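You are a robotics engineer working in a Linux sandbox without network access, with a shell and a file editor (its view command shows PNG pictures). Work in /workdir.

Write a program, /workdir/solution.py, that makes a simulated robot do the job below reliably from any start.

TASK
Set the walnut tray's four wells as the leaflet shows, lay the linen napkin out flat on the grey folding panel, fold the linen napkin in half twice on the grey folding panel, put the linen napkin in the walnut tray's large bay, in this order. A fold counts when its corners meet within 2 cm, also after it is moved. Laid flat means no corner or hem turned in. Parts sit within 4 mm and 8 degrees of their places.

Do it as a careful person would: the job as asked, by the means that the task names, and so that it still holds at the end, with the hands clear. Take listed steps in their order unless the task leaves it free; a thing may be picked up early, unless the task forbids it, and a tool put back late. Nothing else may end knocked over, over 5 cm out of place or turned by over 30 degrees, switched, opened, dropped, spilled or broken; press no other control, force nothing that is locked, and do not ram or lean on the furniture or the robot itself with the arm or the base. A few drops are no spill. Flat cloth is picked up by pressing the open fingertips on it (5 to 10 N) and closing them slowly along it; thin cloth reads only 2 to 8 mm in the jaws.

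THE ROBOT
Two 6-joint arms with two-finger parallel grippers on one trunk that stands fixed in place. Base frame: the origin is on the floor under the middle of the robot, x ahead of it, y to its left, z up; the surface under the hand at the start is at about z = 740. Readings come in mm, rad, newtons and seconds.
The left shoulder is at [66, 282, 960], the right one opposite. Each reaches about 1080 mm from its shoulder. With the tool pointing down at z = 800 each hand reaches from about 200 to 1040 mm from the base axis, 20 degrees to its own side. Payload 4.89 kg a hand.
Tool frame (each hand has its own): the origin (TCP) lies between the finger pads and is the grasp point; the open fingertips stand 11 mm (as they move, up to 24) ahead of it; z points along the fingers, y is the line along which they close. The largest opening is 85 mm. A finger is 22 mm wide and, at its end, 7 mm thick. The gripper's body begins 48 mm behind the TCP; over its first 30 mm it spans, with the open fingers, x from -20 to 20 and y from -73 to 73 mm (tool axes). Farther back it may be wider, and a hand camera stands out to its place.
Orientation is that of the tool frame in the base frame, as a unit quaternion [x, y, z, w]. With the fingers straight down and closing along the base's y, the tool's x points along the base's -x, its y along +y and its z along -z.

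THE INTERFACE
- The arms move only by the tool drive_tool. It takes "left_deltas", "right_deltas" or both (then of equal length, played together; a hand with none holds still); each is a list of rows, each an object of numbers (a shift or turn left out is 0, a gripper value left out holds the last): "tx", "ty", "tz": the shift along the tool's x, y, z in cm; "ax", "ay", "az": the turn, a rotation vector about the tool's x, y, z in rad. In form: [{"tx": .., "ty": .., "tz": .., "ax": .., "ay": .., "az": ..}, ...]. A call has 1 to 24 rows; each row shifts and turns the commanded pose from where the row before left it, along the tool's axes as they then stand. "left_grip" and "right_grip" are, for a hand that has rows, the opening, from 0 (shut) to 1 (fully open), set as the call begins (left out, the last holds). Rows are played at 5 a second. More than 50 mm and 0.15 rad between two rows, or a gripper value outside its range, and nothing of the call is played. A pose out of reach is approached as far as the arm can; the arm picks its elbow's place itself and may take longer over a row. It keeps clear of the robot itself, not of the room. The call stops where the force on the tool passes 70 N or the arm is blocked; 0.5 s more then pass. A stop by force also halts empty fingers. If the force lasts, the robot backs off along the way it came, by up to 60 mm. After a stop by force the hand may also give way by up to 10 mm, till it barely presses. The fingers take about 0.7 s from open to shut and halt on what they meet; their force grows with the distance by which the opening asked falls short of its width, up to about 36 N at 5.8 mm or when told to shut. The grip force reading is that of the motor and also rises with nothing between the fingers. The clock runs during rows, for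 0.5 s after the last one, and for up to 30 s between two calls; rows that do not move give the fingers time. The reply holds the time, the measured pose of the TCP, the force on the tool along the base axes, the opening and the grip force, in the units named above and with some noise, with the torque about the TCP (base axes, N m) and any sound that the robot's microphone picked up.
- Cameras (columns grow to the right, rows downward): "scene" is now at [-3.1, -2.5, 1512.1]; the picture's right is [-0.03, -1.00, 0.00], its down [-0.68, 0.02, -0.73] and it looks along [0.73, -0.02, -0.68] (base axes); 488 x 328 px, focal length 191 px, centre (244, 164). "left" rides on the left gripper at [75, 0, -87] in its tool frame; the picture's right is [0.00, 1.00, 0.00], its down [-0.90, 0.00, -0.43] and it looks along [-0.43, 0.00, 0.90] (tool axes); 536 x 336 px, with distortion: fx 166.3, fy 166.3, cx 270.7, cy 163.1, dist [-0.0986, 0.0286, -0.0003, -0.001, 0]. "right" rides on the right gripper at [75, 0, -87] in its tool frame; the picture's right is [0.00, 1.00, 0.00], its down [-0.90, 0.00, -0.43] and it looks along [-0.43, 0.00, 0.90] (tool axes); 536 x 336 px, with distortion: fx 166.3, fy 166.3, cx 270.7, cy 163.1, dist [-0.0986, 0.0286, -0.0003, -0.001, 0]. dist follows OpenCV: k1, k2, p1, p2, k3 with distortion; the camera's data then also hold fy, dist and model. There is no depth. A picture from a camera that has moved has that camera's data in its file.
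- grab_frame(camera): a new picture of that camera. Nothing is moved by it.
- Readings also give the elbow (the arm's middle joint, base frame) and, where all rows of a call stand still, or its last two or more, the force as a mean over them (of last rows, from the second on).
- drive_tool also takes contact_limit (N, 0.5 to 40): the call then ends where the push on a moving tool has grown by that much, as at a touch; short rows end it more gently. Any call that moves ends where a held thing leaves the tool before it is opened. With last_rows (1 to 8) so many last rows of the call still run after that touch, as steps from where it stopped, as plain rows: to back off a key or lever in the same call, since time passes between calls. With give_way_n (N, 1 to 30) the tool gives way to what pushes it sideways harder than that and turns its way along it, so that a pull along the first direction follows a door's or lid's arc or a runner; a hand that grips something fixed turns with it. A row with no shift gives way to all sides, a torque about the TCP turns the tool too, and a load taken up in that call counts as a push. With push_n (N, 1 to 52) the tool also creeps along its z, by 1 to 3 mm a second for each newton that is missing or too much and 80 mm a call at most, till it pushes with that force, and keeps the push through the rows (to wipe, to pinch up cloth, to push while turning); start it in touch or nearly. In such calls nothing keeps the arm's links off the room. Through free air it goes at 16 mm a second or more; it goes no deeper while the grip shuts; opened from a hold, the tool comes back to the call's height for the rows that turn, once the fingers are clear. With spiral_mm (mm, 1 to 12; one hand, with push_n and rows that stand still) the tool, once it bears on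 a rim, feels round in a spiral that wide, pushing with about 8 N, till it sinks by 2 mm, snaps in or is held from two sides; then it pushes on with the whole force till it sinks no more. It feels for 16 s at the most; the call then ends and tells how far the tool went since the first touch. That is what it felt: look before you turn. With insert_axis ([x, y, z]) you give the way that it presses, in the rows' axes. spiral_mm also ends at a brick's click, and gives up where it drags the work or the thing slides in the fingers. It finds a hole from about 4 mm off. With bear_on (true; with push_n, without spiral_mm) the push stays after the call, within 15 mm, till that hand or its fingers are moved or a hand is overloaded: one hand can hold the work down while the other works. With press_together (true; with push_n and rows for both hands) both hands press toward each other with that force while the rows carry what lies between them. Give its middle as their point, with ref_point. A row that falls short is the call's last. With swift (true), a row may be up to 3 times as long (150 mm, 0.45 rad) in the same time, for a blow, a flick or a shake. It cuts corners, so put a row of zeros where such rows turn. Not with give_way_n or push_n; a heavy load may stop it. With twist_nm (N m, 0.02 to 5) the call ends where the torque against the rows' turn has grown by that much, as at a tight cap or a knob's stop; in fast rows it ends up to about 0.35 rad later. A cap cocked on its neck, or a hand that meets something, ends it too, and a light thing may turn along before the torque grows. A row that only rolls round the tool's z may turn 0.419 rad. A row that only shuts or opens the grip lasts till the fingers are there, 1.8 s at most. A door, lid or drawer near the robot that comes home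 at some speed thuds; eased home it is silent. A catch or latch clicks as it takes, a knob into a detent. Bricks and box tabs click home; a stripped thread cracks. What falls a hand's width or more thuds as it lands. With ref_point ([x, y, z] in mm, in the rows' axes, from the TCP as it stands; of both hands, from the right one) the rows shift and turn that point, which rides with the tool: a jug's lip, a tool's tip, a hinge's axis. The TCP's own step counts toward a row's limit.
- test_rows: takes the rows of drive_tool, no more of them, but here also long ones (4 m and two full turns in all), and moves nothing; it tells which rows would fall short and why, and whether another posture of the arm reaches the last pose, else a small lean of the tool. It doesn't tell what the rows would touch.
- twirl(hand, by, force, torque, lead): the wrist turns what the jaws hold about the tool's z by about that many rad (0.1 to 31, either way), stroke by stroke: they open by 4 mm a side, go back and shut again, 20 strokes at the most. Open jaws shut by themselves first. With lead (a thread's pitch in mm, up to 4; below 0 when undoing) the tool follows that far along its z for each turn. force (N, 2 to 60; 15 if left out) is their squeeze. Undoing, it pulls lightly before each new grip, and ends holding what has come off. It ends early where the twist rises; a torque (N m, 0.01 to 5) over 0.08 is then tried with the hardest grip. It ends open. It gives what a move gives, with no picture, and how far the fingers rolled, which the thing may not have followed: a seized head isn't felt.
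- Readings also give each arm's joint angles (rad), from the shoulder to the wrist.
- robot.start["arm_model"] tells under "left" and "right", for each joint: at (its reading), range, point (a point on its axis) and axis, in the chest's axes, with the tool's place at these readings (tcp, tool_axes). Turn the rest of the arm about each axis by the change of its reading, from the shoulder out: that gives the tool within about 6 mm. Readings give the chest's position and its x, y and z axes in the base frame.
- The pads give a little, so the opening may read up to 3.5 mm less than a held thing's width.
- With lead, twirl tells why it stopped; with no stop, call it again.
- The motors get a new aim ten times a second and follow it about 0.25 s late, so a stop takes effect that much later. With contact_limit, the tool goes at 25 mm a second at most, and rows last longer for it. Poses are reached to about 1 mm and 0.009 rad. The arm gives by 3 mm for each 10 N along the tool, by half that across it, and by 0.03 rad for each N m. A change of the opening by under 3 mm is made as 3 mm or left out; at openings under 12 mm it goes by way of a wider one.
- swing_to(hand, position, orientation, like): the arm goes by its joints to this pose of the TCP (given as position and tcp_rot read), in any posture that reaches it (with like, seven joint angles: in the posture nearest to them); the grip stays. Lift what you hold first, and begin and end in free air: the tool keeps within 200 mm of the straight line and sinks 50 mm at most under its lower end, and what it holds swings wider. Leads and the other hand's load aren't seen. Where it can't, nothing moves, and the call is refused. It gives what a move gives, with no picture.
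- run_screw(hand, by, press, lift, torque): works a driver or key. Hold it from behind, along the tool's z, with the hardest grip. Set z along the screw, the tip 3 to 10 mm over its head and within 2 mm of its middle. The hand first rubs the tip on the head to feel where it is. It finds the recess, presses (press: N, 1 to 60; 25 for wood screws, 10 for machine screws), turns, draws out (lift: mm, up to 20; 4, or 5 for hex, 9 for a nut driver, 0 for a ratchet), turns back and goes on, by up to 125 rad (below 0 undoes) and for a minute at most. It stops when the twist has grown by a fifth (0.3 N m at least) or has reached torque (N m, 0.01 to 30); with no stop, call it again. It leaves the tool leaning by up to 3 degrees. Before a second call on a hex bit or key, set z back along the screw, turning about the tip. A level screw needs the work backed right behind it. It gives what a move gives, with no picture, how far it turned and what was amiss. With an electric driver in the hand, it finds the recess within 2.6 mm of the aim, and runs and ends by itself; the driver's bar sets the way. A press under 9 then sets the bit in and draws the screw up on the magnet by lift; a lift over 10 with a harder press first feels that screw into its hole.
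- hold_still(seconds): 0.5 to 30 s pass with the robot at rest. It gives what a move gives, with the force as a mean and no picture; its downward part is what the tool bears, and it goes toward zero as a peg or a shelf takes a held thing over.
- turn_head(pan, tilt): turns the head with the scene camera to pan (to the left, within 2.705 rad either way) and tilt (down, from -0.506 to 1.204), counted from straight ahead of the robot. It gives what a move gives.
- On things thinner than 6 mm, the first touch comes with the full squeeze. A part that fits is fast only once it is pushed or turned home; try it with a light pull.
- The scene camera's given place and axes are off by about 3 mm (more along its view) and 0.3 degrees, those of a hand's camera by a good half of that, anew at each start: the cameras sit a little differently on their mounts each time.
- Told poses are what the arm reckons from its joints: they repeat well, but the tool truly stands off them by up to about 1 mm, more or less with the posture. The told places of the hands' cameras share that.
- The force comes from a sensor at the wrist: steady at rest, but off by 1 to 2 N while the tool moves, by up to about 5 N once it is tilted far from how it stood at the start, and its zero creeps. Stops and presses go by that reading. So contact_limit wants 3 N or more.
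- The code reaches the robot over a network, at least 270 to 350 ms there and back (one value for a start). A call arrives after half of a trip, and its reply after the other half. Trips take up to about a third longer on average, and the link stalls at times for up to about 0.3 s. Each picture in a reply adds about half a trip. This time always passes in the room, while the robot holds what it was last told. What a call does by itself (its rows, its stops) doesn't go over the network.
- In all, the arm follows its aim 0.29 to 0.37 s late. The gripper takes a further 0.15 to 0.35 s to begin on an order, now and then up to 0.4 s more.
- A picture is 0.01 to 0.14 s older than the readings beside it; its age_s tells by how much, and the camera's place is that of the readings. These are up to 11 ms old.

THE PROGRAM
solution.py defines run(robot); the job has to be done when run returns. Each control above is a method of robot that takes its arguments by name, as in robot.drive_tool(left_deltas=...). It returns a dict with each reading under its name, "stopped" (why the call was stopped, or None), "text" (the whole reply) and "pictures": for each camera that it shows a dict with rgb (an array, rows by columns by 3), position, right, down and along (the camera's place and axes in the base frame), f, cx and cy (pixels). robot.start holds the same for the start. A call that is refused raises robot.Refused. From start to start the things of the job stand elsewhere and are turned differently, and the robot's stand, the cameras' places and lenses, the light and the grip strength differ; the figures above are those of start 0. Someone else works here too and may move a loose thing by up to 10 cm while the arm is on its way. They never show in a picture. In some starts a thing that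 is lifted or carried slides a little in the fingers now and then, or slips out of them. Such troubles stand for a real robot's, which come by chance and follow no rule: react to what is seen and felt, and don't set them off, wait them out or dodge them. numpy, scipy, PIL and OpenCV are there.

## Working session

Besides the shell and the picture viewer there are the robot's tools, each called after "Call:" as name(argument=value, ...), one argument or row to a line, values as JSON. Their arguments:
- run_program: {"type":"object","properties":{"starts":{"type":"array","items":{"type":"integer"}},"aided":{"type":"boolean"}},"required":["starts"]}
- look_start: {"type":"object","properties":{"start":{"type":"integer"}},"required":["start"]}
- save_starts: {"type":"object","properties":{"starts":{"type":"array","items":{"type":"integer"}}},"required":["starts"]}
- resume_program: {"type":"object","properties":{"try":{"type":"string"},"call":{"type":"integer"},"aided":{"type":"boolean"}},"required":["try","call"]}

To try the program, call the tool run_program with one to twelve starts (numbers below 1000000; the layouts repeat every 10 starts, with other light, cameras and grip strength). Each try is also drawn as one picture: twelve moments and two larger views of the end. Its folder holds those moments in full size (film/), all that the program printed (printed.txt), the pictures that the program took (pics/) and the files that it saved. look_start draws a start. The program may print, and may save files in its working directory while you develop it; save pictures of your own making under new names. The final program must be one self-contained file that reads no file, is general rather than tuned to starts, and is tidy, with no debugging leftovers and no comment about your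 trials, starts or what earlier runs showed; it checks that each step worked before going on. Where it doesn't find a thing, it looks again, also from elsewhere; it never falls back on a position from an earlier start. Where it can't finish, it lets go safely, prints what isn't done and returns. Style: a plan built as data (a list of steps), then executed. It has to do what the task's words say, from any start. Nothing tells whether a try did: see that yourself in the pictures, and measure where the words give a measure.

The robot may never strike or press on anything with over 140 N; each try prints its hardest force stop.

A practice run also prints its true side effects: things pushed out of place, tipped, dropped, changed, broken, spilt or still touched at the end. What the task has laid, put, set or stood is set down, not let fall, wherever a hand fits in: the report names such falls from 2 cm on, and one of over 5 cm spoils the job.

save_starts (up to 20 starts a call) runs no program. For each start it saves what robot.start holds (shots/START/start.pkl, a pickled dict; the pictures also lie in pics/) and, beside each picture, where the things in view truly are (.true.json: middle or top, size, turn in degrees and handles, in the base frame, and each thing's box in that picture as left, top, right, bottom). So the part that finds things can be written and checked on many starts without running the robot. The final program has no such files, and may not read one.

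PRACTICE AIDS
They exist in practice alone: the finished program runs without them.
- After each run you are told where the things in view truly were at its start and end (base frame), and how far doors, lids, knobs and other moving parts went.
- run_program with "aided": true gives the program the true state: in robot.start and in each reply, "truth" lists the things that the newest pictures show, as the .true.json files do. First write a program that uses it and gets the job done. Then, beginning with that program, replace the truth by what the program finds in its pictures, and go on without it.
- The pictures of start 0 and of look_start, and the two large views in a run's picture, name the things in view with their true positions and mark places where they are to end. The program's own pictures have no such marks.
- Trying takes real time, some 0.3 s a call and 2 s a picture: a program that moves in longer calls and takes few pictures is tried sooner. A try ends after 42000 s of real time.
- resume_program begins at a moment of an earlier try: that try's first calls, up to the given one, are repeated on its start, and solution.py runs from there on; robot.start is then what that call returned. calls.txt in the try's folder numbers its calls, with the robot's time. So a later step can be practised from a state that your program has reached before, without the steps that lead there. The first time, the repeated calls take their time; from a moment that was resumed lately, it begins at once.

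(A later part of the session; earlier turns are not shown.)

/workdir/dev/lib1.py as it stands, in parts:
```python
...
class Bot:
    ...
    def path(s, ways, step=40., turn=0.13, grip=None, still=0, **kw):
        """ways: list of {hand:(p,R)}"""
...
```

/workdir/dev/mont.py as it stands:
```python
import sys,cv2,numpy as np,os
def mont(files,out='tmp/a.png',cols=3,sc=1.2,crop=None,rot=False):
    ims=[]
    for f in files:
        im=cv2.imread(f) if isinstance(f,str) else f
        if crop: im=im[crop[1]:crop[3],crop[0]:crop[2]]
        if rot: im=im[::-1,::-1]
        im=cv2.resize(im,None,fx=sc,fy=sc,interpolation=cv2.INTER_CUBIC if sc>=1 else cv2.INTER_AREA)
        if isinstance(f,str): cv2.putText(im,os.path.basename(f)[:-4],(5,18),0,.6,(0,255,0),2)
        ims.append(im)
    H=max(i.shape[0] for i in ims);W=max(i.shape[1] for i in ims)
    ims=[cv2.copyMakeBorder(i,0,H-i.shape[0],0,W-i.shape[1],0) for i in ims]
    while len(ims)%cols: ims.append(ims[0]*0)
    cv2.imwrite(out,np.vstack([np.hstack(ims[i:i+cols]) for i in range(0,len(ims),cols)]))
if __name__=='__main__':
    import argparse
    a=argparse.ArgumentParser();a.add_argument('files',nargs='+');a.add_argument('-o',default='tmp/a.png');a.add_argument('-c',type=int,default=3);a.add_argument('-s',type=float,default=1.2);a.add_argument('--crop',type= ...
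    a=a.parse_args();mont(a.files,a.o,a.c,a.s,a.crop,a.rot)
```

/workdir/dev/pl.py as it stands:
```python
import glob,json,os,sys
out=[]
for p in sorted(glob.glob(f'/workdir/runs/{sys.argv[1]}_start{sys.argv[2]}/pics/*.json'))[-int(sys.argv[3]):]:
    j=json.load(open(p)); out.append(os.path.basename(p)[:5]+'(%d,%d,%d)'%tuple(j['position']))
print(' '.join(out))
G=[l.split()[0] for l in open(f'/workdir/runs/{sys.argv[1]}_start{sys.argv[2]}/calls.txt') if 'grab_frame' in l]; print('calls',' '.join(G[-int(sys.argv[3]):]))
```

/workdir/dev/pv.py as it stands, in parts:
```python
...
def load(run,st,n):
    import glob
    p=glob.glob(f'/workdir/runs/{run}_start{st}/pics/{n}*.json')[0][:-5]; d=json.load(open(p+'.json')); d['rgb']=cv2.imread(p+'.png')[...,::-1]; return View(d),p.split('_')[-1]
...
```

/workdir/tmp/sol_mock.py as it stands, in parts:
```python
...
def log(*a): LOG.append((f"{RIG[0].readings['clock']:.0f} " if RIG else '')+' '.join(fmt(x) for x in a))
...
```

View /workdir/tmp/a.png

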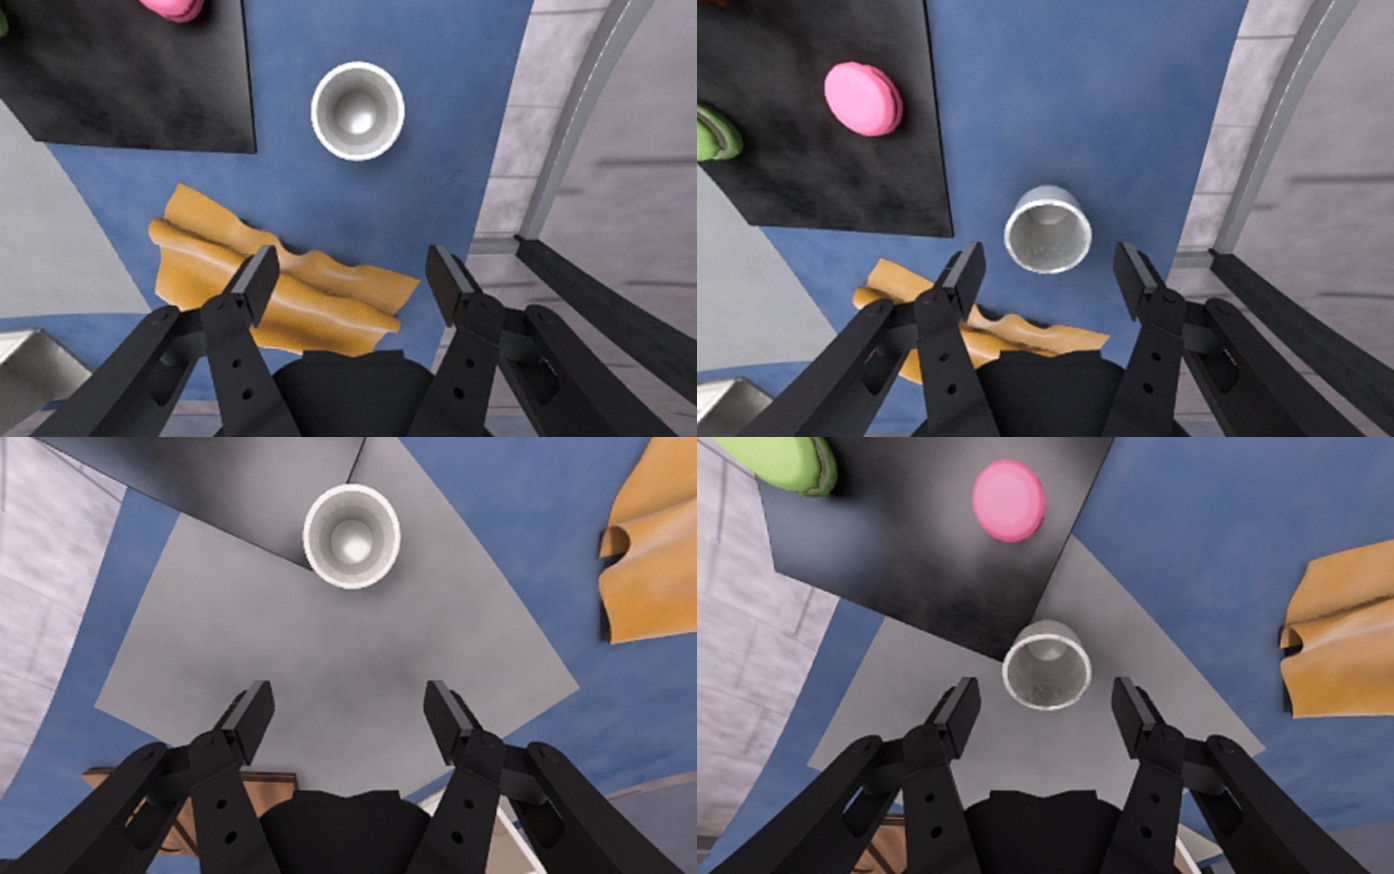

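View /workdir/tmp/b.png

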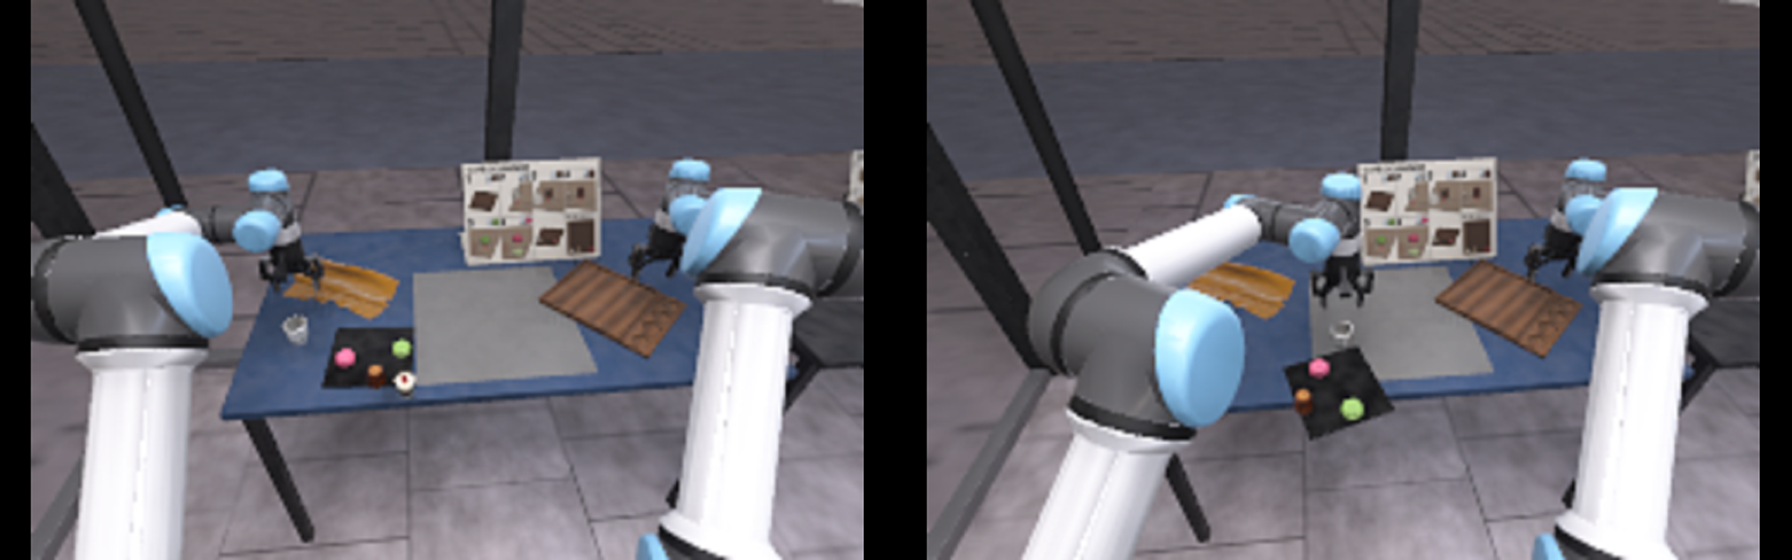

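```bash
cd /workdir && python3 - <<'E'
import glob,re,collections
# slide statistics
out=collections.defaultdict(list)
for p in sorted(glob.glob('runs/0[345]*/log.txt')):
    for l in open(p):
        m=re.match(r'(\d+) set_down -> (-?[\d.]+)',l)
        m2=re.match(r'\d+ pick_up (\w+) (\w+)',l)
        if m2: cur=m2.group(2)
        if m: out[cur].append((float(m.group(2)),p[5:17]))
for k,v in out.items():
    print(k,len(v),[(a,b) for a,b in v if a>3])
E
for s in 784 774; do python3 - $s <<'E'
import sys
L=[l.split() for l in open(f'/workdir/runs/057_start{sys.argv[1]}/calls.txt')]
t=0;o=[]
for l in L[:260]:
    d=float(l[1])-t; t=float(l[1])
    o.append(f'[{l[0]}]' if l[3]=='grab_frame' else f'{d:.1f}')
print(' '.join(o)); print()
E
done; python3 dev/pl.py 057 784 200 | head -1 | cut -c1-1500
```

```text
espr 86 [(23.2, '036_start647'), (17.2, '037_start659'), (12.6, '056_start760')]
mous 87 [(15.5, '042_start697'), (12.5, '056_start769')]
flut 183 [(33.6, '041_start691'), (14.2, '042_start701')]
pist 69 []
rasp 79 []
2.6 1.1 [3] 1.9 [5] 2.0 [7] 3.7 [9] 5.2 [11] 4.4 [13] 2.1 [15] 2.8 1.5 1.3 1.1 5.2 1.1 1.3 2.7 1.6 1.5 1.2 3.1 2.9 [29] 1.8 [31] 2.7 1.7 1.5 1.1 5.8 1.3 [38] 2.0 1.6 1.3 2.9 1.7 1.5 1.7 [46] 4.4 [48] 1.6 [50] 2.9 1.5 2.1 1.1 5.8 2.7 [57] 2.0 1.7 1.3 2.9 1.7 1.5 1.5 [65] 3.0 [67] 1.7 [69] 2.8 1.7 1.7 1.1 3.9 1.1 1.3 2.1 1.9 1.7 1.2 3.1 2.9 [83] 1.9 [85] 2.8 1.5 1.3 1.1 1.7 1.3 1.1 1.3 1.9 1.2 1.7 1.3 1.1 1.3 1.5 1.1 1.3 2.5 1.1 1.5 1.3 1.1 1.9 1.5 1.2 1.9 [112] 1.7 [114] 2.7 1.6 1.3 1.1 1.7 1.5 1.1 1.7 1.5 1.1 1.5 1.3 1.1 1.4 1.4 1.1 1.3 1.3 1.1 1.4 1.5 1.2 4.9 [138] 2.0 1.7 1.3 2.1 1.7 1.5 1.7 [146] 4.2 [148] 1.9 [150] 2.1 1.5 1.3 1.1 1.7 1.3 1.1 1.3 1.5 1.1 1.3 1.5 1.1 1.5 1.5 1.1 1.3 1.3 1.1 1.5 1.5 1.1 5.8 2.2 [175] 2.1 1.6 1.3 2.3 1.9 1.5 1.5 [183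] 2.4 [185] 1.9 [187] 2.1 1.5 1.5 1.1 1.7 1.5 1.1 1.3 1.3 1.1 1.5 1.3 1.1 1.3 1.5 1.1 1.3 1.5 1.1 1.3 1.5 1.1 1.1 3.8 5.7 1.1 1.5 2.1 1.7 1.7 1.1 4.0 3.7 [221] 2.8 [223] 2.1 1.5 1.5 1.1 1.7 1.3 1.1 1.7 1.3 1.1 4.3 [235] 2.1 1.2 1.3 2.1 1.9 1.3 1.9 [243] 2.2 [245] 1.6 [247] 1.9 [249] 1.6 [251] 1.3 2.9 3.4 [255] 4.0 2.2 2.1 4.7 1.1

2.1 1.3 [3] 2.1 [5] 2.1 [7] 3.8 [9] 5.4 [11] 4.2 [13] 2.4 [15] 3.0 2.0 1.7 1.2 5.4 1.3 1.5 3.1 2.0 1.7 1.2 3.5 3.0 [29] 1.9 [31] 3.0 1.9 1.6 1.4 5.9 1.5 [38] 2.2 1.8 1.4 2.8 1.8 1.7 1.8 [46] 4.6 [48] 2.1 [50] 3.1 1.7 2.3 1.3 5.9 2.9 [57] 2.5 1.8 1.5 2.6 1.9 1.6 1.7 [65] 3.1 [67] 1.8 [69] 3.0 1.8 1.8 1.3 4.1 1.4 1.5 2.5 1.9 1.8 1.3 3.2 3.0 [83] 1.9 [85] 3.0 1.7 1.4 1.3 1.9 1.5 1.2 1.7 2.4 1.2 1.7 1.8 1.3 1.8 1.7 1.3 5.1 [103] 2.4 1.8 1.4 2.3 1.8 1.6 2.2 [111] 4.3 [113] 2.1 [115] 2.2 1.8 1.6 1.2 2.0 1.7 1.2 1.7 1.9 1.3 1.6 1.5 1.3 1.4 1.4 1.3 1.7 1.5 1.3 1.5 1.5 1.3 6.0 2.5 [140] 2.2 1.8 1.5 2.3 1.9 1.7 2.1 [148] 2.6 [150] 2.0 [152] 2.3 2.0 1.7 1.3 1.9 1.7 1.3 1.6 1.4 1.3 1.5 1.6 1.2 1.7 1.6 1.3 1.6 2.0 1.3 1.5 1.7 1.3 1.3 3.0 5.9 1.3 1.5 2.4 1.9 1.8 1.4 3.4 3.0 [186] 2.1 [188] 2.3 1.7 1.5 1.3 2.0 1.5 1.2 1.9 1.7 1.3 4.5 [200] 2.3 1.4 1.6 2.3 1.8 1.5 2.1 [208] 2.4 [210] 1.8 [212] 2.0 [214] 1.7 [216] 1.5 3.1 2.8 [220] 3.3 2.4 2.2 4.9 1.3 1.8 1.6 1.5 2.7 [230] 3.9 2.4 2.3 3.6 1.4 1.4 5.8 3.7 5.9 2.8 1.8 1.9 1.4 3.3 1.5 3.3 [247] 3.6 2.5 2.2 1.7 1.4 3.4 1.5 3.3 [256] 3.7 2.5 2.2 3.1

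000_l(620,230,1065) 000_r(437,-225,1111) 000_s(0,3,1520) 003_l(704,201,1134) 006_r(749,-440,1135) 008_r(749,-439,1134) 011_r(945,-403,936) 014_r(945,-404,934) 016_l(785,308,934) 019_l(724,350,914) 037_r(740,-47,934) 040_r(721,40,897) 049_r(877,-419,891) 059_r(966,-492,936) 062_r(642,136,932) 064_r(628,210,914) 073_r(868,-371,904) 083_r(951,-430,935) 086_l(789,221,934) 088_l(720,222,905) 105_r(741,-46,935) 108_r(724,25,902) 139_r(740,-46,935) 141_r(725,26,900) 168_r(854,-312,897) 177_r(938,-369,935) 179_r(642,226,933) 181_r(627,297,888) 209_r(842,-250,895) 218_r(926,-310,935) 220_l(721,406,933) 222_l(649,411,880) 259_r(738,-48,936) 262_r(723,26,881) 274_r(841,-253,906) 283_r(925,-311,935) 285_r(966,-492,935) 287_r(952,-429,934) 289_r(938,-369,936) 292_r(925,-310,935) 296_l(838,328,1040) 307_l(782,103,1039) 326_r(698,-75,1111) 335_r(698,-75,1110) 348_r(699,-75,1110) 364_r(699,-90,1110) 366_r(618,-90,1021) 377_r(622,-81,1020) 384_r(705,-239,918) 392_r(679,-82,1021) 404_r(619,-81,1021) 420_r(723,-398,1134) 428_r(773,-439,1041) 430_r(967,-491,937) 432_r(951,-429,934) 434_r(939,-369,936) 436_r(926,-310,935)
```

```bash
cd /workdir && python3 - <<'E'
import sys; sys.path[:0]=['/workdir/dev','/workdir/tmp']
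import cv2,glob
from mont import mont
d='/workdir/runs/057_start784/pics/'
fs=[glob.glob(d+n+'*.png')[0] for n in '086 088 105 108 139 141 168 177'.split()]
mont(fs,'/workdir/tmp/a.png',4,2.0,crop=(180,30,360,260))
E
grep -h "pick_up.*flut" runs/0{39,4?,56}*/log.txt | awk '{print $2, $(NF-3),$(NF-2),$(NF-1),$NF}' | tr -d '()' | awk '{ if ($1=="left") printf "L%s/%s ", $2,$3; else printf "R%s/%s ", $4,$5}'; cat dev/w2.py; ls dev
```

```text
R85.2/0.1 R37.9/1.8 R37.6/2.5 R39.2/1.2 R39.5/1.1 R39.5/1.5 R84.8/0.1 R39.2/1.2 R39.6/1.2 R85.2/0.1 R39.6/1.1 R85.2/0.0 R39.2/1.4 R84.8/0.1 R39.7/1.3 R38.7/1.6 R85.3/0.0 R38.9/1.1 R85.1/0.0 R37.5/2.4 R37.6/0.6 R84.7/0.0 R39.1/1.3 R36.8/2.4 R36.8/1.6 R37.1/1.2 R59.5/0.0 R36.5/1.0 R36.5/1.1 R36.5/0.8 R36.5/1.3 R37.1/2.5 R36.7/2.3 R85.1/0.1 R36.5/2.5 R60.4/0.0 R37.6/5.1 R85.3/0.1 R37.2/1.7 R36.9/1.7 R37.2/2.0 R37.2/1.5 R85.1/0.1 R39.2/3.2 R44.0/1.7 R37.4/3.1 R38.9/5.0 R37.7/2.0 R37.7/2.5 R37.2/2.0 R84.8/0.1 R38.4/1.3 R38.8/1.1 R38.4/1.8 R37.6/1.4 R38.8/1.1 R38.1/2.4 R38.8/1.7 R38.8/1.8 R38.8/1.3 R37.6/1.8 R37.6/1.7 R38.8/1.3 R38.8/1.2 R38.4/1.6 R38.8/1.1 R37.6/1.6 R84.8/0.0 R38.4/1.1 R38.9/1.2 R38.9/1.1 R38.9/1.2 R38.9/1.2 R38.4/1.2 R38.9/1.5 R38.4/1.1 R38.4/1.3 R39.5/1.2 R38.9/1.1 R38.4/1.4 R38.9/1.6 R38.1/1.2 R84.7/0.0 R38.5/1.2 R38.8/1.2 R37.4/1.2 R39.2/1.3 R38.8/1.4 R38.5/1.1 R38.1/1.2 R38.8/1.3 R38.8/1.5 R39.2/1.3 R38.8/1.1 R38.8/1.4 R38.8/1.8 R38.5/1.1 R85.2/0.0 R37.9/1.2 R39.1/1.3 R37.7/1.3 R38.9/1.3 R38.4/1.6 R37.7/1.5 R38.9/1.3 R38.9/1.6 R37.9/1.3 R38.9/1.2 R37.9/1.5 R38.9/1.1 R38.4/1.1 R38.4/1.8 R33.6/11.1 R38.1/1.7 R38.7/1.3 R38.7/1.5 R38.1/2.0 R38.1/1.1 R38.7/1.1 R38.7/1.4 R38.7/1.2 R38.7/1.3 R38.7/1.3 R38.7/1.2 R39.3/1.4 R84.8/0.0 R38.8/1.3 R37.9/1.2 R39.6/1.1 R38.8/1.2 R38.0/0.4 R38.4/1.5 R38.0/1.2 R60.8/0.1 R60.8/0.0 R59.6/0.0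 R60.8/0.0 R60.8/0.2 R60.8/0.1 R85.2/0.0 R37.7/1.7 R37.7/1.9 R37.9/1.3 R36.0/1.7 R36.0/1.7 R37.7/1.0 R36.7/1.5 R37.9/0.8 R36.5/1.8 R60.0/0.2 R37.7/0.9 R37.9/1.2 R60.0/0.0 R37.9/0.8 R38.4/1.1 R38.9/1.0 R37.7/0.5 R85.1/0.0 R38.5/1.0 R38.5/1.2 R38.5/1.2 R38.1/1.5 R36.6/2.5 R36.6/2.5 R38.9/1.7 R38.5/1.2 R38.5/1.1 R38.1/1.5 R38.5/1.2 R38.1/1.6 R38.5/1.7 R38.9/1.4 R38.1/1.0 R38.8/1.0 R38.1/1.0 R38.0/1.4 R38.4/1.4 R38.4/1.4 R38.4/1.6 R36.8/2.1 R38.4/1.1 R36.8/1.8 R38.0/1.0 R38.4/1.4 R38.0/1.2 R38.4/1.0 R36.8/1.8 R36.8/1.6 R36.8/1.9 R40.0/1.9 R38.8/1.2 R38.0/0.7 R38.0/1.5 R37.6/0.9 R36.8/2.0 R84.7/0.1 R38.3/1.0 R38.3/1.2 R38.9/1.7 R38.9/1.2 R38.9/1.4 R85.3/0.1 R38.3/1.1 R38.8/1.2 R38.7/1.3 R85.1/0.0 R39.6/1.4 R84.7/0.0 R38.4/1.4 R85.1/0.0 R38.9/1.6 R84.9/0.0 R39.1/1.3 R39.6/1.5 R39.6/1.1 R84.8/0.0 R37.9/2.0 R37.7/1.5 R85.3/0.1 R38.7/1.1 R38.1/1.1 R85.1/0.1 R39.2/1.2 
import random
_liw=look_into_well
def look_into_well(table,*a):
    r=_liw(table,*a); t=TRUTH['walnut tray']; T=Tray(*t['centre'][:2],t['yaw']); x=TRUTH['fluted cake']
    log('STATE z',x['centre'][2],'tilt',x['tilt'],'seen',table.tray.local(table.places[CAKE])-Tray.WELLS[2],'slant',table.tray.local(r.slant+table.tray[:2])); return r
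def trial(table):
    rig=table.rig; rnd=random.Random(layout())
    for k in range(7):
        xy=table.tray.place(Tray.WELLS[2]); yaw,lean=well_approach(table.tray,CAKE,2)
        if TRUTH['fluted cake']['tilt']>2: log('UNDETECTED'); return
        held=pick_up(table,RIGHT,CAKE,Sighting(table.places[CAKE],Tray.FLOOR,False),yaw,lean,True)
        if not held: continue
        off=rnd.uniform(2.3,4.5)*toward(yaw+rnd.choice([0,180,180,rnd.uniform(0,360)])); log('off',table.tray.local(xy+off)-Tray.WELLS[2])
        c=carry(table,held,xy+70*across(toward(table.tray.turn)),yaw); c=c and carry(table,c,xy+off,yaw+(rnd.uniform(-14,14) if lean==0 else 0))
        if not c: let_go(table,RIGHT,CAKE); return
        set_down(table,c,xy+off,Tray.FLOOR)
        log('settle',settle(table,CAKE,2,Tray.FLOOR))
PLAN[:]=[PLAN[0],PLAN[3],PLAN[4],('trial',trial,())]
aid.py
b.sh
build.sh
cl.sh
e1.py
e10.py
e11.py
e2.py
e3.py
e4.py
e5.py
e6.py
e7.py
e8.py
e9.py
ed.py
f1.py
f2.py
g1.py
g2.py
k1.py
ld.py
lg.sh
lib0.py
lib1.py
m0.py
m1.py
m2.py
m3.py
m4.py
m5.py
m6.py
m7.py
m8.py
mock.py
mont.py
n0.py
n1.py
names.py
napmock.py
nl.sh
pl.py
pure.sh
pv.py
sh.py
t1.py
t2.py
t20.py
t21.py
t22.py
t23.py
t24.py
t25.py
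t26.py
t27.py
t28.py
t3.py
t4.py
t40.py
t41.py
t42.py
t43.py
t44.py
t45.py
t46.py
t47.py
t48.py
t49.py
t5.py
t50.py
t6.py
t60.py
t61.py
t62.py
t63.py
t64.py
t65.py
t66.py
t67.py
t68.py
t69.py
t7.py
t70.py
t71.py
t72.py
tv.py
w1.py
w2.py
w3.py
w4.py
w5.py
wrap.py
x1.py
```

View /workdir/tmp/a.png

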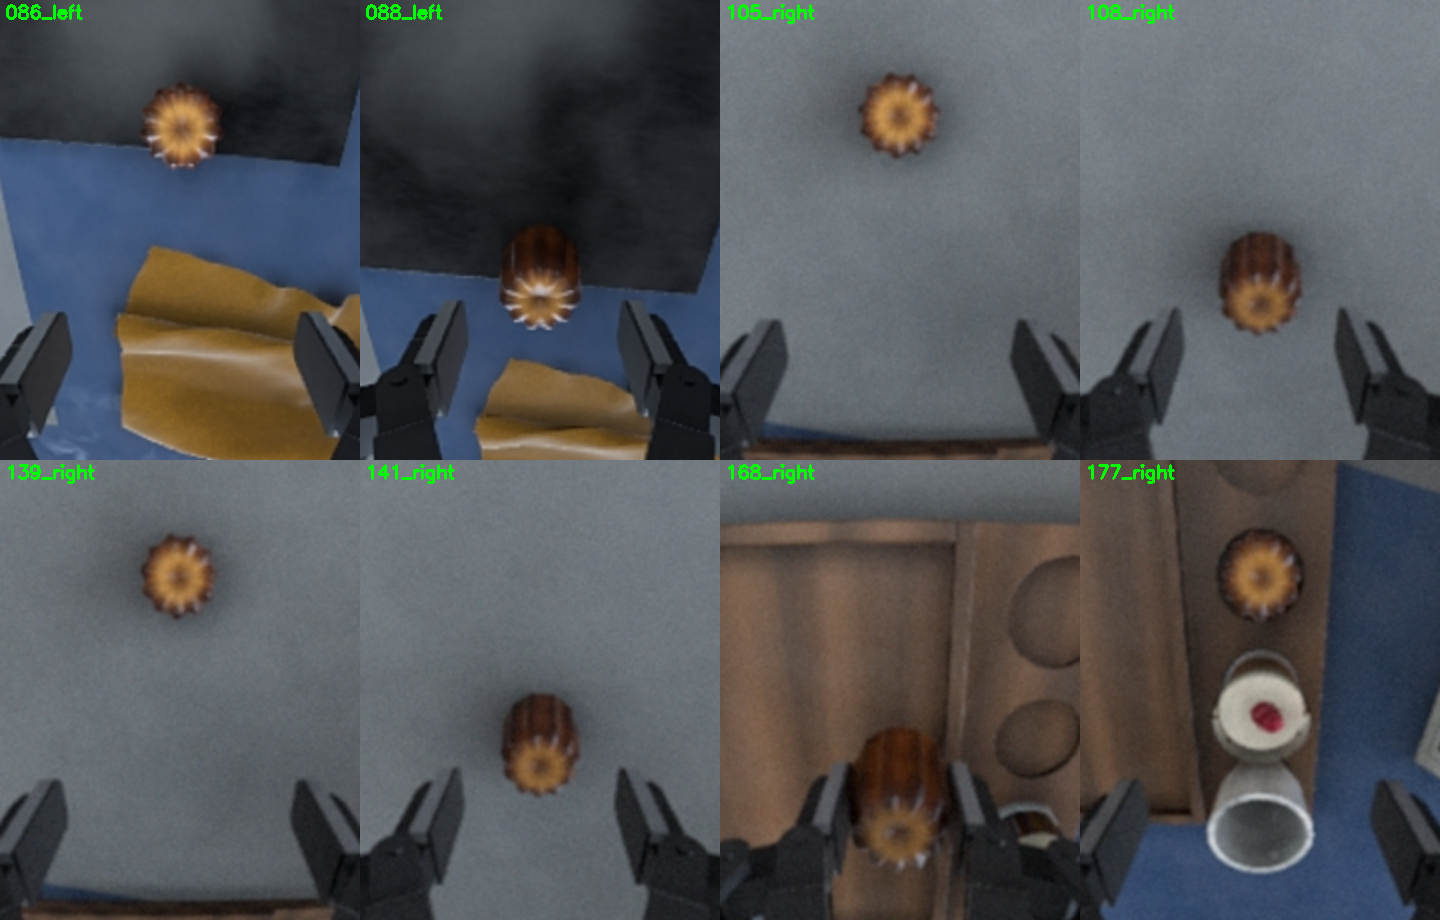

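```bash
cd /workdir && cp solution.py tmp/sol_057.py && cat > dev/probe.py <<'E'
def run(robot):
    s=robot.start
    print({k:s[k] for k in s if k.startswith(('right_op','right_gr','right_con','right_pos','left_op','left_gr','stopped'))})
    raise SystemError('probe only')
E
cp dev/probe.py solution.py
```

```text
(no output)
```

Call:
resume_program(
  try="057_start784",
  call=89,
)

```text
start 784: the program crashed; ended at 159 s after 0 calls; force stops 0; side effects: gourmand canele is still touched; picture: runs/058_start784/film.png
truly, at the start (base frame, mm): walnut tray middle [831.0, -428.0, 748.0], turned 103.0 degrees; espresso tumbler middle [789.0, 310.0, 773.0], turned 23.0 degrees; mousse glass middle [645.0, 137.0, 771.0], turned 39.0 degrees; fluted cake middle [797.0, 220.0, 765.0], turned 148.0 degrees; pistachio macaron middle [643.0, 223.0, 756.0], turned 111.0 degrees; raspberry macaron middle [724.0, 409.0, 751.0], turned 125.0 degrees; linen napkin middle [983.0, 324.0, 749.0], its own corners [[999.0, 182.0, 741.0], [868.0, 201.0, 742.0], [905.0, 474.0, 741.0], [1053.0, 450.0, 741.0]], 48% lying open; grey folding panel top [830.0, -100.0, 740.0], turned 0.0 degrees; walnut tray's large bay top [794.0, -437.0, 747.0], turned 103.0 degrees; slate platter middle [716.0, 220.0, 742.0], turned -95.0 degrees
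truly, at the end (base frame, mm): walnut tray middle [831.0, -428.0, 748.0], turned 103.0 degrees; espresso tumbler middle [966.0, -494.0, 775.0], turned 23.0 degrees; mousse glass middle [953.0, -430.0, 773.0], turned 44.0 degrees; fluted cake middle [741.0, -47.0, 761.0], turned 148.0 degrees; pistachio macaron middle [643.0, 223.0, 756.0], turned 111.0 degrees; raspberry macaron middle [724.0, 409.0, 751.0], turned 125.0 degrees; linen napkin middle [983.0, 324.0, 749.0], its own corners [[999.0, 182.0, 741.0], [868.0, 201.0, 742.0], [905.0, 474.0, 741.0], [1053.0, 450.0, 741.0]], 48% lying open; grey folding panel top [830.0, -100.0, 740.0], turned 0.0 degrees; walnut tray's large bay top [794.0, -437.0, 747.0], turned 103.0 degrees; slate platter middle [716.0, 220.0, 742.0], turned -95.0 degrees; leaflet middle [1145.0, -243.0, 873.0], turned -85.0 degrees
{'stopped': None, 'left_opening': 85.1, 'left_gripper_force': 0.1, 'right_position': [741.1, -47.8, 772.8], 'right_contact_force': [-0.1, -0.4, 0.8], 'right_opening': 39.7, 'right_gripper_force': 0.4}
Traceback (most recent call last):
  File "solution.py", line 4, in run
    raise SystemError('probe only')
SystemError: probe only
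```

Call:
resume_program(
  try="057_start784",
  call=101,
)

```text
start 784: the program crashed; ended at 176 s after 0 calls; force stops 0; side effects: gourmand canele is still touched; picture: runs/059_start784/film.png
truly, at the start (base frame, mm): walnut tray middle [831.0, -428.0, 748.0], turned 103.0 degrees; espresso tumbler middle [789.0, 310.0, 773.0], turned 23.0 degrees; mousse glass middle [645.0, 137.0, 771.0], turned 39.0 degrees; fluted cake middle [797.0, 220.0, 765.0], turned 148.0 degrees; pistachio macaron middle [643.0, 223.0, 756.0], turned 111.0 degrees; raspberry macaron middle [724.0, 409.0, 751.0], turned 125.0 degrees; linen napkin middle [983.0, 324.0, 749.0], its own corners [[999.0, 182.0, 741.0], [868.0, 201.0, 742.0], [905.0, 474.0, 741.0], [1053.0, 450.0, 741.0]], 48% lying open; grey folding panel top [830.0, -100.0, 740.0], turned 0.0 degrees; walnut tray's large bay top [794.0, -437.0, 747.0], turned 103.0 degrees; slate platter middle [716.0, 220.0, 742.0], turned -95.0 degrees
truly, at the end (base frame, mm): walnut tray middle [831.0, -428.0, 748.0], turned 103.0 degrees; fluted cake middle [741.0, -47.0, 760.0], turned 148.0 degrees; pistachio macaron middle [643.0, 223.0, 756.0], turned 111.0 degrees; raspberry macaron middle [724.0, 409.0, 751.0], turned 125.0 degrees; linen napkin middle [983.0, 324.0, 749.0], its own corners [[999.0, 182.0, 741.0], [868.0, 201.0, 742.0], [905.0, 474.0, 741.0], [1053.0, 450.0, 741.0]], 48% lying open; grey folding panel top [830.0, -100.0, 740.0], turned 0.0 degrees; walnut tray's large bay top [794.0, -437.0, 747.0], turned 103.0 degrees; slate platter middle [716.0, 220.0, 742.0], turned -95.0 degrees; leaflet middle [1145.0, -243.0, 873.0], turned -85.0 degrees
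{'stopped': None, 'left_opening': 85.1, 'left_gripper_force': 0.1, 'right_position': [741.2, -47.8, 772.7], 'right_contact_force': [-0.4, -0.3, 1.2], 'right_opening': 38.1, 'right_gripper_force': 0.5}
Traceback (most recent call last):
  File "solution.py", line 4, in run
    raise SystemError('probe only')
SystemError: probe only
```

Call:
resume_program(
  try="057_start784",
  call=107,
)

```text
start 784: the program crashed; ended at 185 s after 0 calls; force stops 0; side effects: gourmand canele broken; gourmand canele is still touched; picture: runs/060_start784/film.png
truly, at the start (base frame, mm): walnut tray middle [831.0, -428.0, 748.0], turned 103.0 degrees; espresso tumbler middle [789.0, 310.0, 773.0], turned 23.0 degrees; mousse glass middle [645.0, 137.0, 771.0], turned 39.0 degrees; fluted cake middle [797.0, 220.0, 765.0], turned 148.0 degrees; pistachio macaron middle [643.0, 223.0, 756.0], turned 111.0 degrees; raspberry macaron middle [724.0, 409.0, 751.0], turned 125.0 degrees; linen napkin middle [983.0, 324.0, 749.0], its own corners [[999.0, 182.0, 741.0], [868.0, 201.0, 742.0], [905.0, 474.0, 741.0], [1053.0, 450.0, 741.0]], 48% lying open; grey folding panel top [830.0, -100.0, 740.0], turned 0.0 degrees; walnut tray's large bay top [794.0, -437.0, 747.0], turned 103.0 degrees; slate platter middle [716.0, 220.0, 742.0], turned -95.0 degrees
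truly, at the end (base frame, mm): walnut tray middle [831.0, -428.0, 748.0], turned 103.0 degrees; fluted cake middle [741.0, -47.0, 760.0], turned 148.0 degrees; pistachio macaron middle [643.0, 223.0, 756.0], turned 111.0 degrees; raspberry macaron middle [724.0, 409.0, 751.0], turned 125.0 degrees; linen napkin middle [983.0, 324.0, 749.0], its own corners [[999.0, 182.0, 741.0], [868.0, 201.0, 742.0], [905.0, 474.0, 741.0], [1053.0, 450.0, 741.0]], 48% lying open; grey folding panel top [830.0, -100.0, 740.0], turned 0.0 degrees; walnut tray's large bay top [794.0, -437.0, 747.0], turned 103.0 degrees; slate platter middle [716.0, 220.0, 742.0], turned -95.0 degrees; leaflet middle [1145.0, -243.0, 873.0], turned -85.0 degrees
{'stopped': None, 'left_opening': 85.1, 'left_gripper_force': 0.1, 'right_position': [741.2, -47.8, 772.2], 'right_contact_force': [-0.1, -0.5, 0.7], 'right_opening': 37.6, 'right_gripper_force': 0.3}
Traceback (most recent call last):
  File "solution.py", line 4, in run
    raise SystemError('probe only')
SystemError: probe only
```

```bash
cd /workdir && cp tmp/sol_057.py solution.py; python3 - <<'E'
import glob,re,collections
rows=[]
for p in sorted(glob.glob('runs/0[345]*/log.txt')):
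    if int(p[5:8])<36: continue
    cur=None
    for l in open(p):
        m=re.match(r'\d+ pick_up (\w+) (\w+) -> (.*) \(([\d.]+) ([\d.]+) ([\d.]+) ([\d.]+)\)',l)
        if m:
            cur=None
            if m.group(2)=='flut' and 'None' not in m.group(3):
                o,f=(m.group(4),m.group(5)) if m.group(1)=='left' else (m.group(6),m.group(7))
                cur=[p[5:8]+'/'+p[14:17],m.group(1)[0],float(o),float(f),[]]; rows.append(cur)
        elif cur and re.match(r'\d+ carry',l): cur[4].append(l.split()[2][0]+l.split()[4])
        elif cur and re.match(r'\d+ set_down',l): cur[4].append('sd'+l.split()[3])
        elif cur and 'STOP' in l: cur[4].append('STOP')
print(len(rows))
for r in rows:
    if r[3]<1.0 or any(x[0]=='F' or x=='STOP' or (x[:2]=='sd' and float(x[2:])>2) for x in r[4]): print(*r[:4],' '.join(r[4]))
import numpy as np
fs=[float(x[1:]) for r in rows for x in r[4] if x[0]=='T']; print(np.percentile(fs,[0,5,25,50,75,95]))
E
python3 - <<'E'
import json,glob
p=glob.glob('/workdir/shots/*/pics/*scene.true.json')[0]
d=json.load(open(p)); d=d.get('things',d) if isinstance(d,dict) else d
for t in d:
    if t['name'] in('fluted cake','slate platter','espresso tumbler','mousse glass','pistachio macaron'): print(t)
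E
```

```text
254
036/640 l 39.6 1.1 T0.4 sd0.5 STOP
036/644 l 39.3 1.5 T0.7 sd0.0 STOP
036/645 r 37.5 1.4 T1.0 T1.0 STOP sd1.6
036/646 l 38.2 1.2 T0.9 sd0.4 STOP
037/650 l 38.9 1.1 T1.2 sd0.0 STOP STOP
037/654 l 38.2 1.1 T1.1 sd0.2 STOP
037/655 l 38.4 1.1 T0.8 sd0.5 STOP
037/655 r 38.7 1.6 T0.8 T0.9 STOP sd0.8 STOP
037/656 l 37.6 1.4 T1.3 sd0.3 STOP
039/668 l 39.2 1.4 T1.1 sd0.8 STOP
039/668 r 38.9 1.1 STOP T0.6 T1.7 sd1.2
039/672 r 37.6 0.6 T0.7 T0.4 sd0.2
040/681 r 36.8 2.4 T1.8 T2.5 sd-0.1 STOP STOP
040/681 r 36.8 1.6 STOP STOP
040/681 r 37.1 1.2 T0.9 sd1.3 STOP
040/681 r 36.5 1.0 T1.3 T1.7 sd1.0 STOP
040/681 r 36.5 1.1 T1.3 T0.8 sd0.8 STOP
040/681 r 36.5 0.8 
040/682 r 37.1 2.5 T3.1 T2.1 sd0.0 STOP
040/682 r 36.7 2.3 T2.0 T2.1 STOP sd1.1
040/683 l 36.9 2.0 T2.2 sd0.3 STOP
040/683 r 36.5 2.5 T2.8 T2.6 sd0.6 STOP
040/683 r 37.6 5.1 STOP F0.2
040/685 l 36.9 1.3 T0.9 sd0.2 STOP
040/685 r 37.2 1.7 T2.3 T2.3 sd0.6 STOP
040/685 r 37.2 2.0 STOP
040/686 l 37.7 1.3 STOP T2.6 sd0.4 STOP
040/686 r 39.2 3.2 T2.9 T2.2 sd0.5 STOP STOP STOP STOP
040/686 r 44.0 1.7 T2.4 T2.4 sd1.9 STOP
040/686 r 37.4 3.1 STOP STOP STOP STOP
040/686 r 38.9 5.0 T3.4 T2.7 sd-0.1 STOP
040/686 r 37.7 2.0 STOP STOP STOP STOP STOP
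040/686 r 37.7 2.5 STOP F0.3
041/680 l 38.1 1.9 T1.6 sd0.3 STOP
041/680 r 38.4 1.3 T1.2 T1.6 sd-0.1 STOP
041/680 r 38.8 1.1 T1.1 T0.8 sd1.4 STOP
041/680 r 37.6 1.4 T2.0 T1.6 STOP sd1.2
041/680 r 38.1 2.4 T1.9 T1.7 sd1.0 STOP
041/680 r 38.8 1.8 T1.0 T0.8 STOP sd1.0
041/680 r 37.6 1.7 STOP
041/680 r 38.8 1.2 STOP
041/684 l 38.1 1.3 T1.0 sd-0.1 STOP STOP
041/684 r 38.4 1.1 T1.0 T0.7 sd0.2 STOP
041/684 r 38.9 1.1 T1.2 T1.7 STOP sd0.3
041/684 r 38.9 1.2 T1.3 T0.9 sd1.0 STOP
041/684 r 38.4 1.2 STOP
041/684 r 38.4 1.1 STOP
041/684 r 38.4 1.3 T1.6 T1.2 STOP sd0.9 STOP
041/688 l 38.8 1.3 T0.9 sd0.3 STOP
041/688 r 38.5 1.2 STOP T1.3 T1.0 sd0.6
041/688 r 38.8 1.2 T1.1 T1.1 STOP sd0.4 STOP
041/688 r 37.4 1.2 STOP
041/688 r 38.8 1.4 STOP
041/688 r 38.5 1.1 T0.9 T1.3 sd0.2 STOP STOP
041/688 r 38.1 1.2 STOP
041/688 r 38.8 1.3 T0.4 T1.4 sd0.2 STOP
041/688 r 38.8 1.5 T1.3 T0.9 sd0.3 STOP
041/688 r 38.8 1.4 STOP
041/688 r 38.8 1.8 T1.4 T1.5 sd0.9 STOP
041/689 l 38.9 1.5 T0.5 sd1.0 STOP
041/689 r 39.1 1.3 STOP
041/689 r 38.9 1.3 STOP
041/689 r 38.4 1.6 T0.3 T1.1 sd0.5 STOP
041/689 r 38.9 1.6 T1.0 T0.6 sd0.5 STOP
041/689 r 38.9 1.2 T1.1 T0.9 sd0.8 STOP
041/689 r 38.9 1.1 T1.7 T1.6 sd0.5 STOP
041/689 r 38.4 1.1 STOP
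041/691 r 33.6 11.1 T0.8 T0.4 sd1.1 STOP
041/691 r 38.1 1.7 T1.4 T0.8 STOP sd0.9
041/691 r 38.7 1.5 T2.0 T1.7 STOP sd1.0
041/691 r 38.1 2.0 STOP
041/691 r 38.1 1.1 T1.5 T1.6 sd0.6 STOP
041/691 r 39.3 1.4 T0.1 T1.7 sd33.6
041/693 l 38.4 1.1 T1.7 sd0.0 STOP
041/693 r 38.8 1.3 T1.4 T1.0 sd0.0 STOP
041/693 r 37.9 1.2 T1.2 T1.2 STOP sd1.0 STOP
042/692 r 38.0 0.4 T0.5 T0.1 sd0.4
042/692 r 38.4 1.5 T1.0 T2.0 sd1.1 STOP
042/695 r 37.9 1.3 T1.9 T1.6 STOP sd0.0 STOP STOP
042/695 r 36.0 1.7 T1.8 T1.5 STOP sd1.5
042/695 r 36.7 1.5 T1.4 T1.6 sd1.7 STOP
042/695 r 37.9 0.8 
042/695 r 37.7 0.9 
042/695 r 37.9 1.2 T1.1 T0.9 sd0.6 STOP
042/695 r 37.9 0.8 T0.5 T0.1 sd0.8
042/695 r 38.9 1.0 T0.6 T0.4 sd0.2 STOP
042/695 r 37.7 0.5 
042/696 l 37.7 1.3 T0.7 sd0.5 STOP
042/696 r 38.5 1.0 T1.6 T1.3 sd0.6 STOP
042/696 r 38.5 1.2 T0.8 T1.7 sd0.7 STOP
042/696 r 38.5 1.2 STOP
042/696 r 36.6 2.5 T2.0 T2.3 sd0.4 STOP
042/696 r 38.9 1.7 STOP
042/696 r 38.5 1.2 STOP
042/696 r 38.5 1.1 T0.9 T1.2 STOP sd0.6 STOP
042/696 r 38.1 1.5 STOP
042/696 r 38.5 1.2 T0.2 T1.3 sd0.9 STOP
042/696 r 38.1 1.6 STOP STOP
042/696 r 38.9 1.4 T0.2 STOP F0.0
042/697 r 38.1 1.0 T0.9 T1.1 STOP sd0.5 STOP
042/697 r 38.8 1.0 STOP
042/697 r 38.1 1.0 STOP F0.0
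042/701 r 38.0 1.4 STOP T0.6 T1.3 sd14.2 STOP
042/701 r 38.4 1.4 T1.2 sd-0.1 STOP
042/701 r 38.4 1.6 T1.2 T1.4 sd0.6 STOP
042/701 r 36.8 2.1 T2.3 T2.5 sd1.7 STOP
042/701 r 36.8 1.8 T1.8 T1.2 sd1.0 STOP STOP
042/701 r 38.0 1.0 STOP
042/701 r 38.4 1.0 T1.6 T0.8 sd0.2 STOP
042/701 r 36.8 1.9 STOP
042/701 r 38.8 1.2 STOP
042/701 r 38.0 0.7 
042/701 r 37.6 0.9 T1.1 T1.4 sd1.2
042/703 l 38.9 1.0 STOP T1.2 sd-0.1
042/703 r 38.9 1.4 STOP F0.1
056/760 l 39.7 1.1 T0.4 sd0.8 STOP
056/764 l 39.6 1.1 T1.1 sd0.3 STOP STOP
[0.  0.4 0.8 1.1 1.5 2.3]
{'name': 'espresso tumbler', 'centre': [630.0, 159.0, 773.0], 'size': [56.0, 55.0, 56.0], 'yaw': -65.0, 'tilt': 0, 'foot_top_z': [745.0, 801.0], 'box': [182, 178, 196, 194]}
{'name': 'mousse glass', 'centre': [868.0, 385.0, 766.0], 'size': [46.0, 46.0, 52.0], 'yaw': -80.0, 'tilt': 0, 'foot_top_z': [740.0, 792.0], 'box': [143, 152, 154, 163]}
{'name': 'fluted cake', 'centre': [795.0, 299.0, 765.0], 'size': [42.0, 42.0, 41.0], 'yaw': -19.0, 'tilt': 0, 'foot_top_z': [745.0, 786.0], 'box': [159, 160, 168, 171]}
{'name': 'pistachio macaron', 'centre': [800.0, 197.0, 756.0], 'size': [44.0, 44.0, 23.0], 'yaw': 2.0, 'tilt': 0, 'foot_top_z': [745.0, 768.0], 'box': [180, 160, 189, 168]}
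{'name': 'slate platter', 'centre': [715.0, 230.0, 742.0], 'size': [200.0, 190.0, 5.0], 'yaw': -90.0, 'tilt': 0, 'foot_top_z': [740.0, 745.0], 'box': [152, 163, 199, 197]}
```

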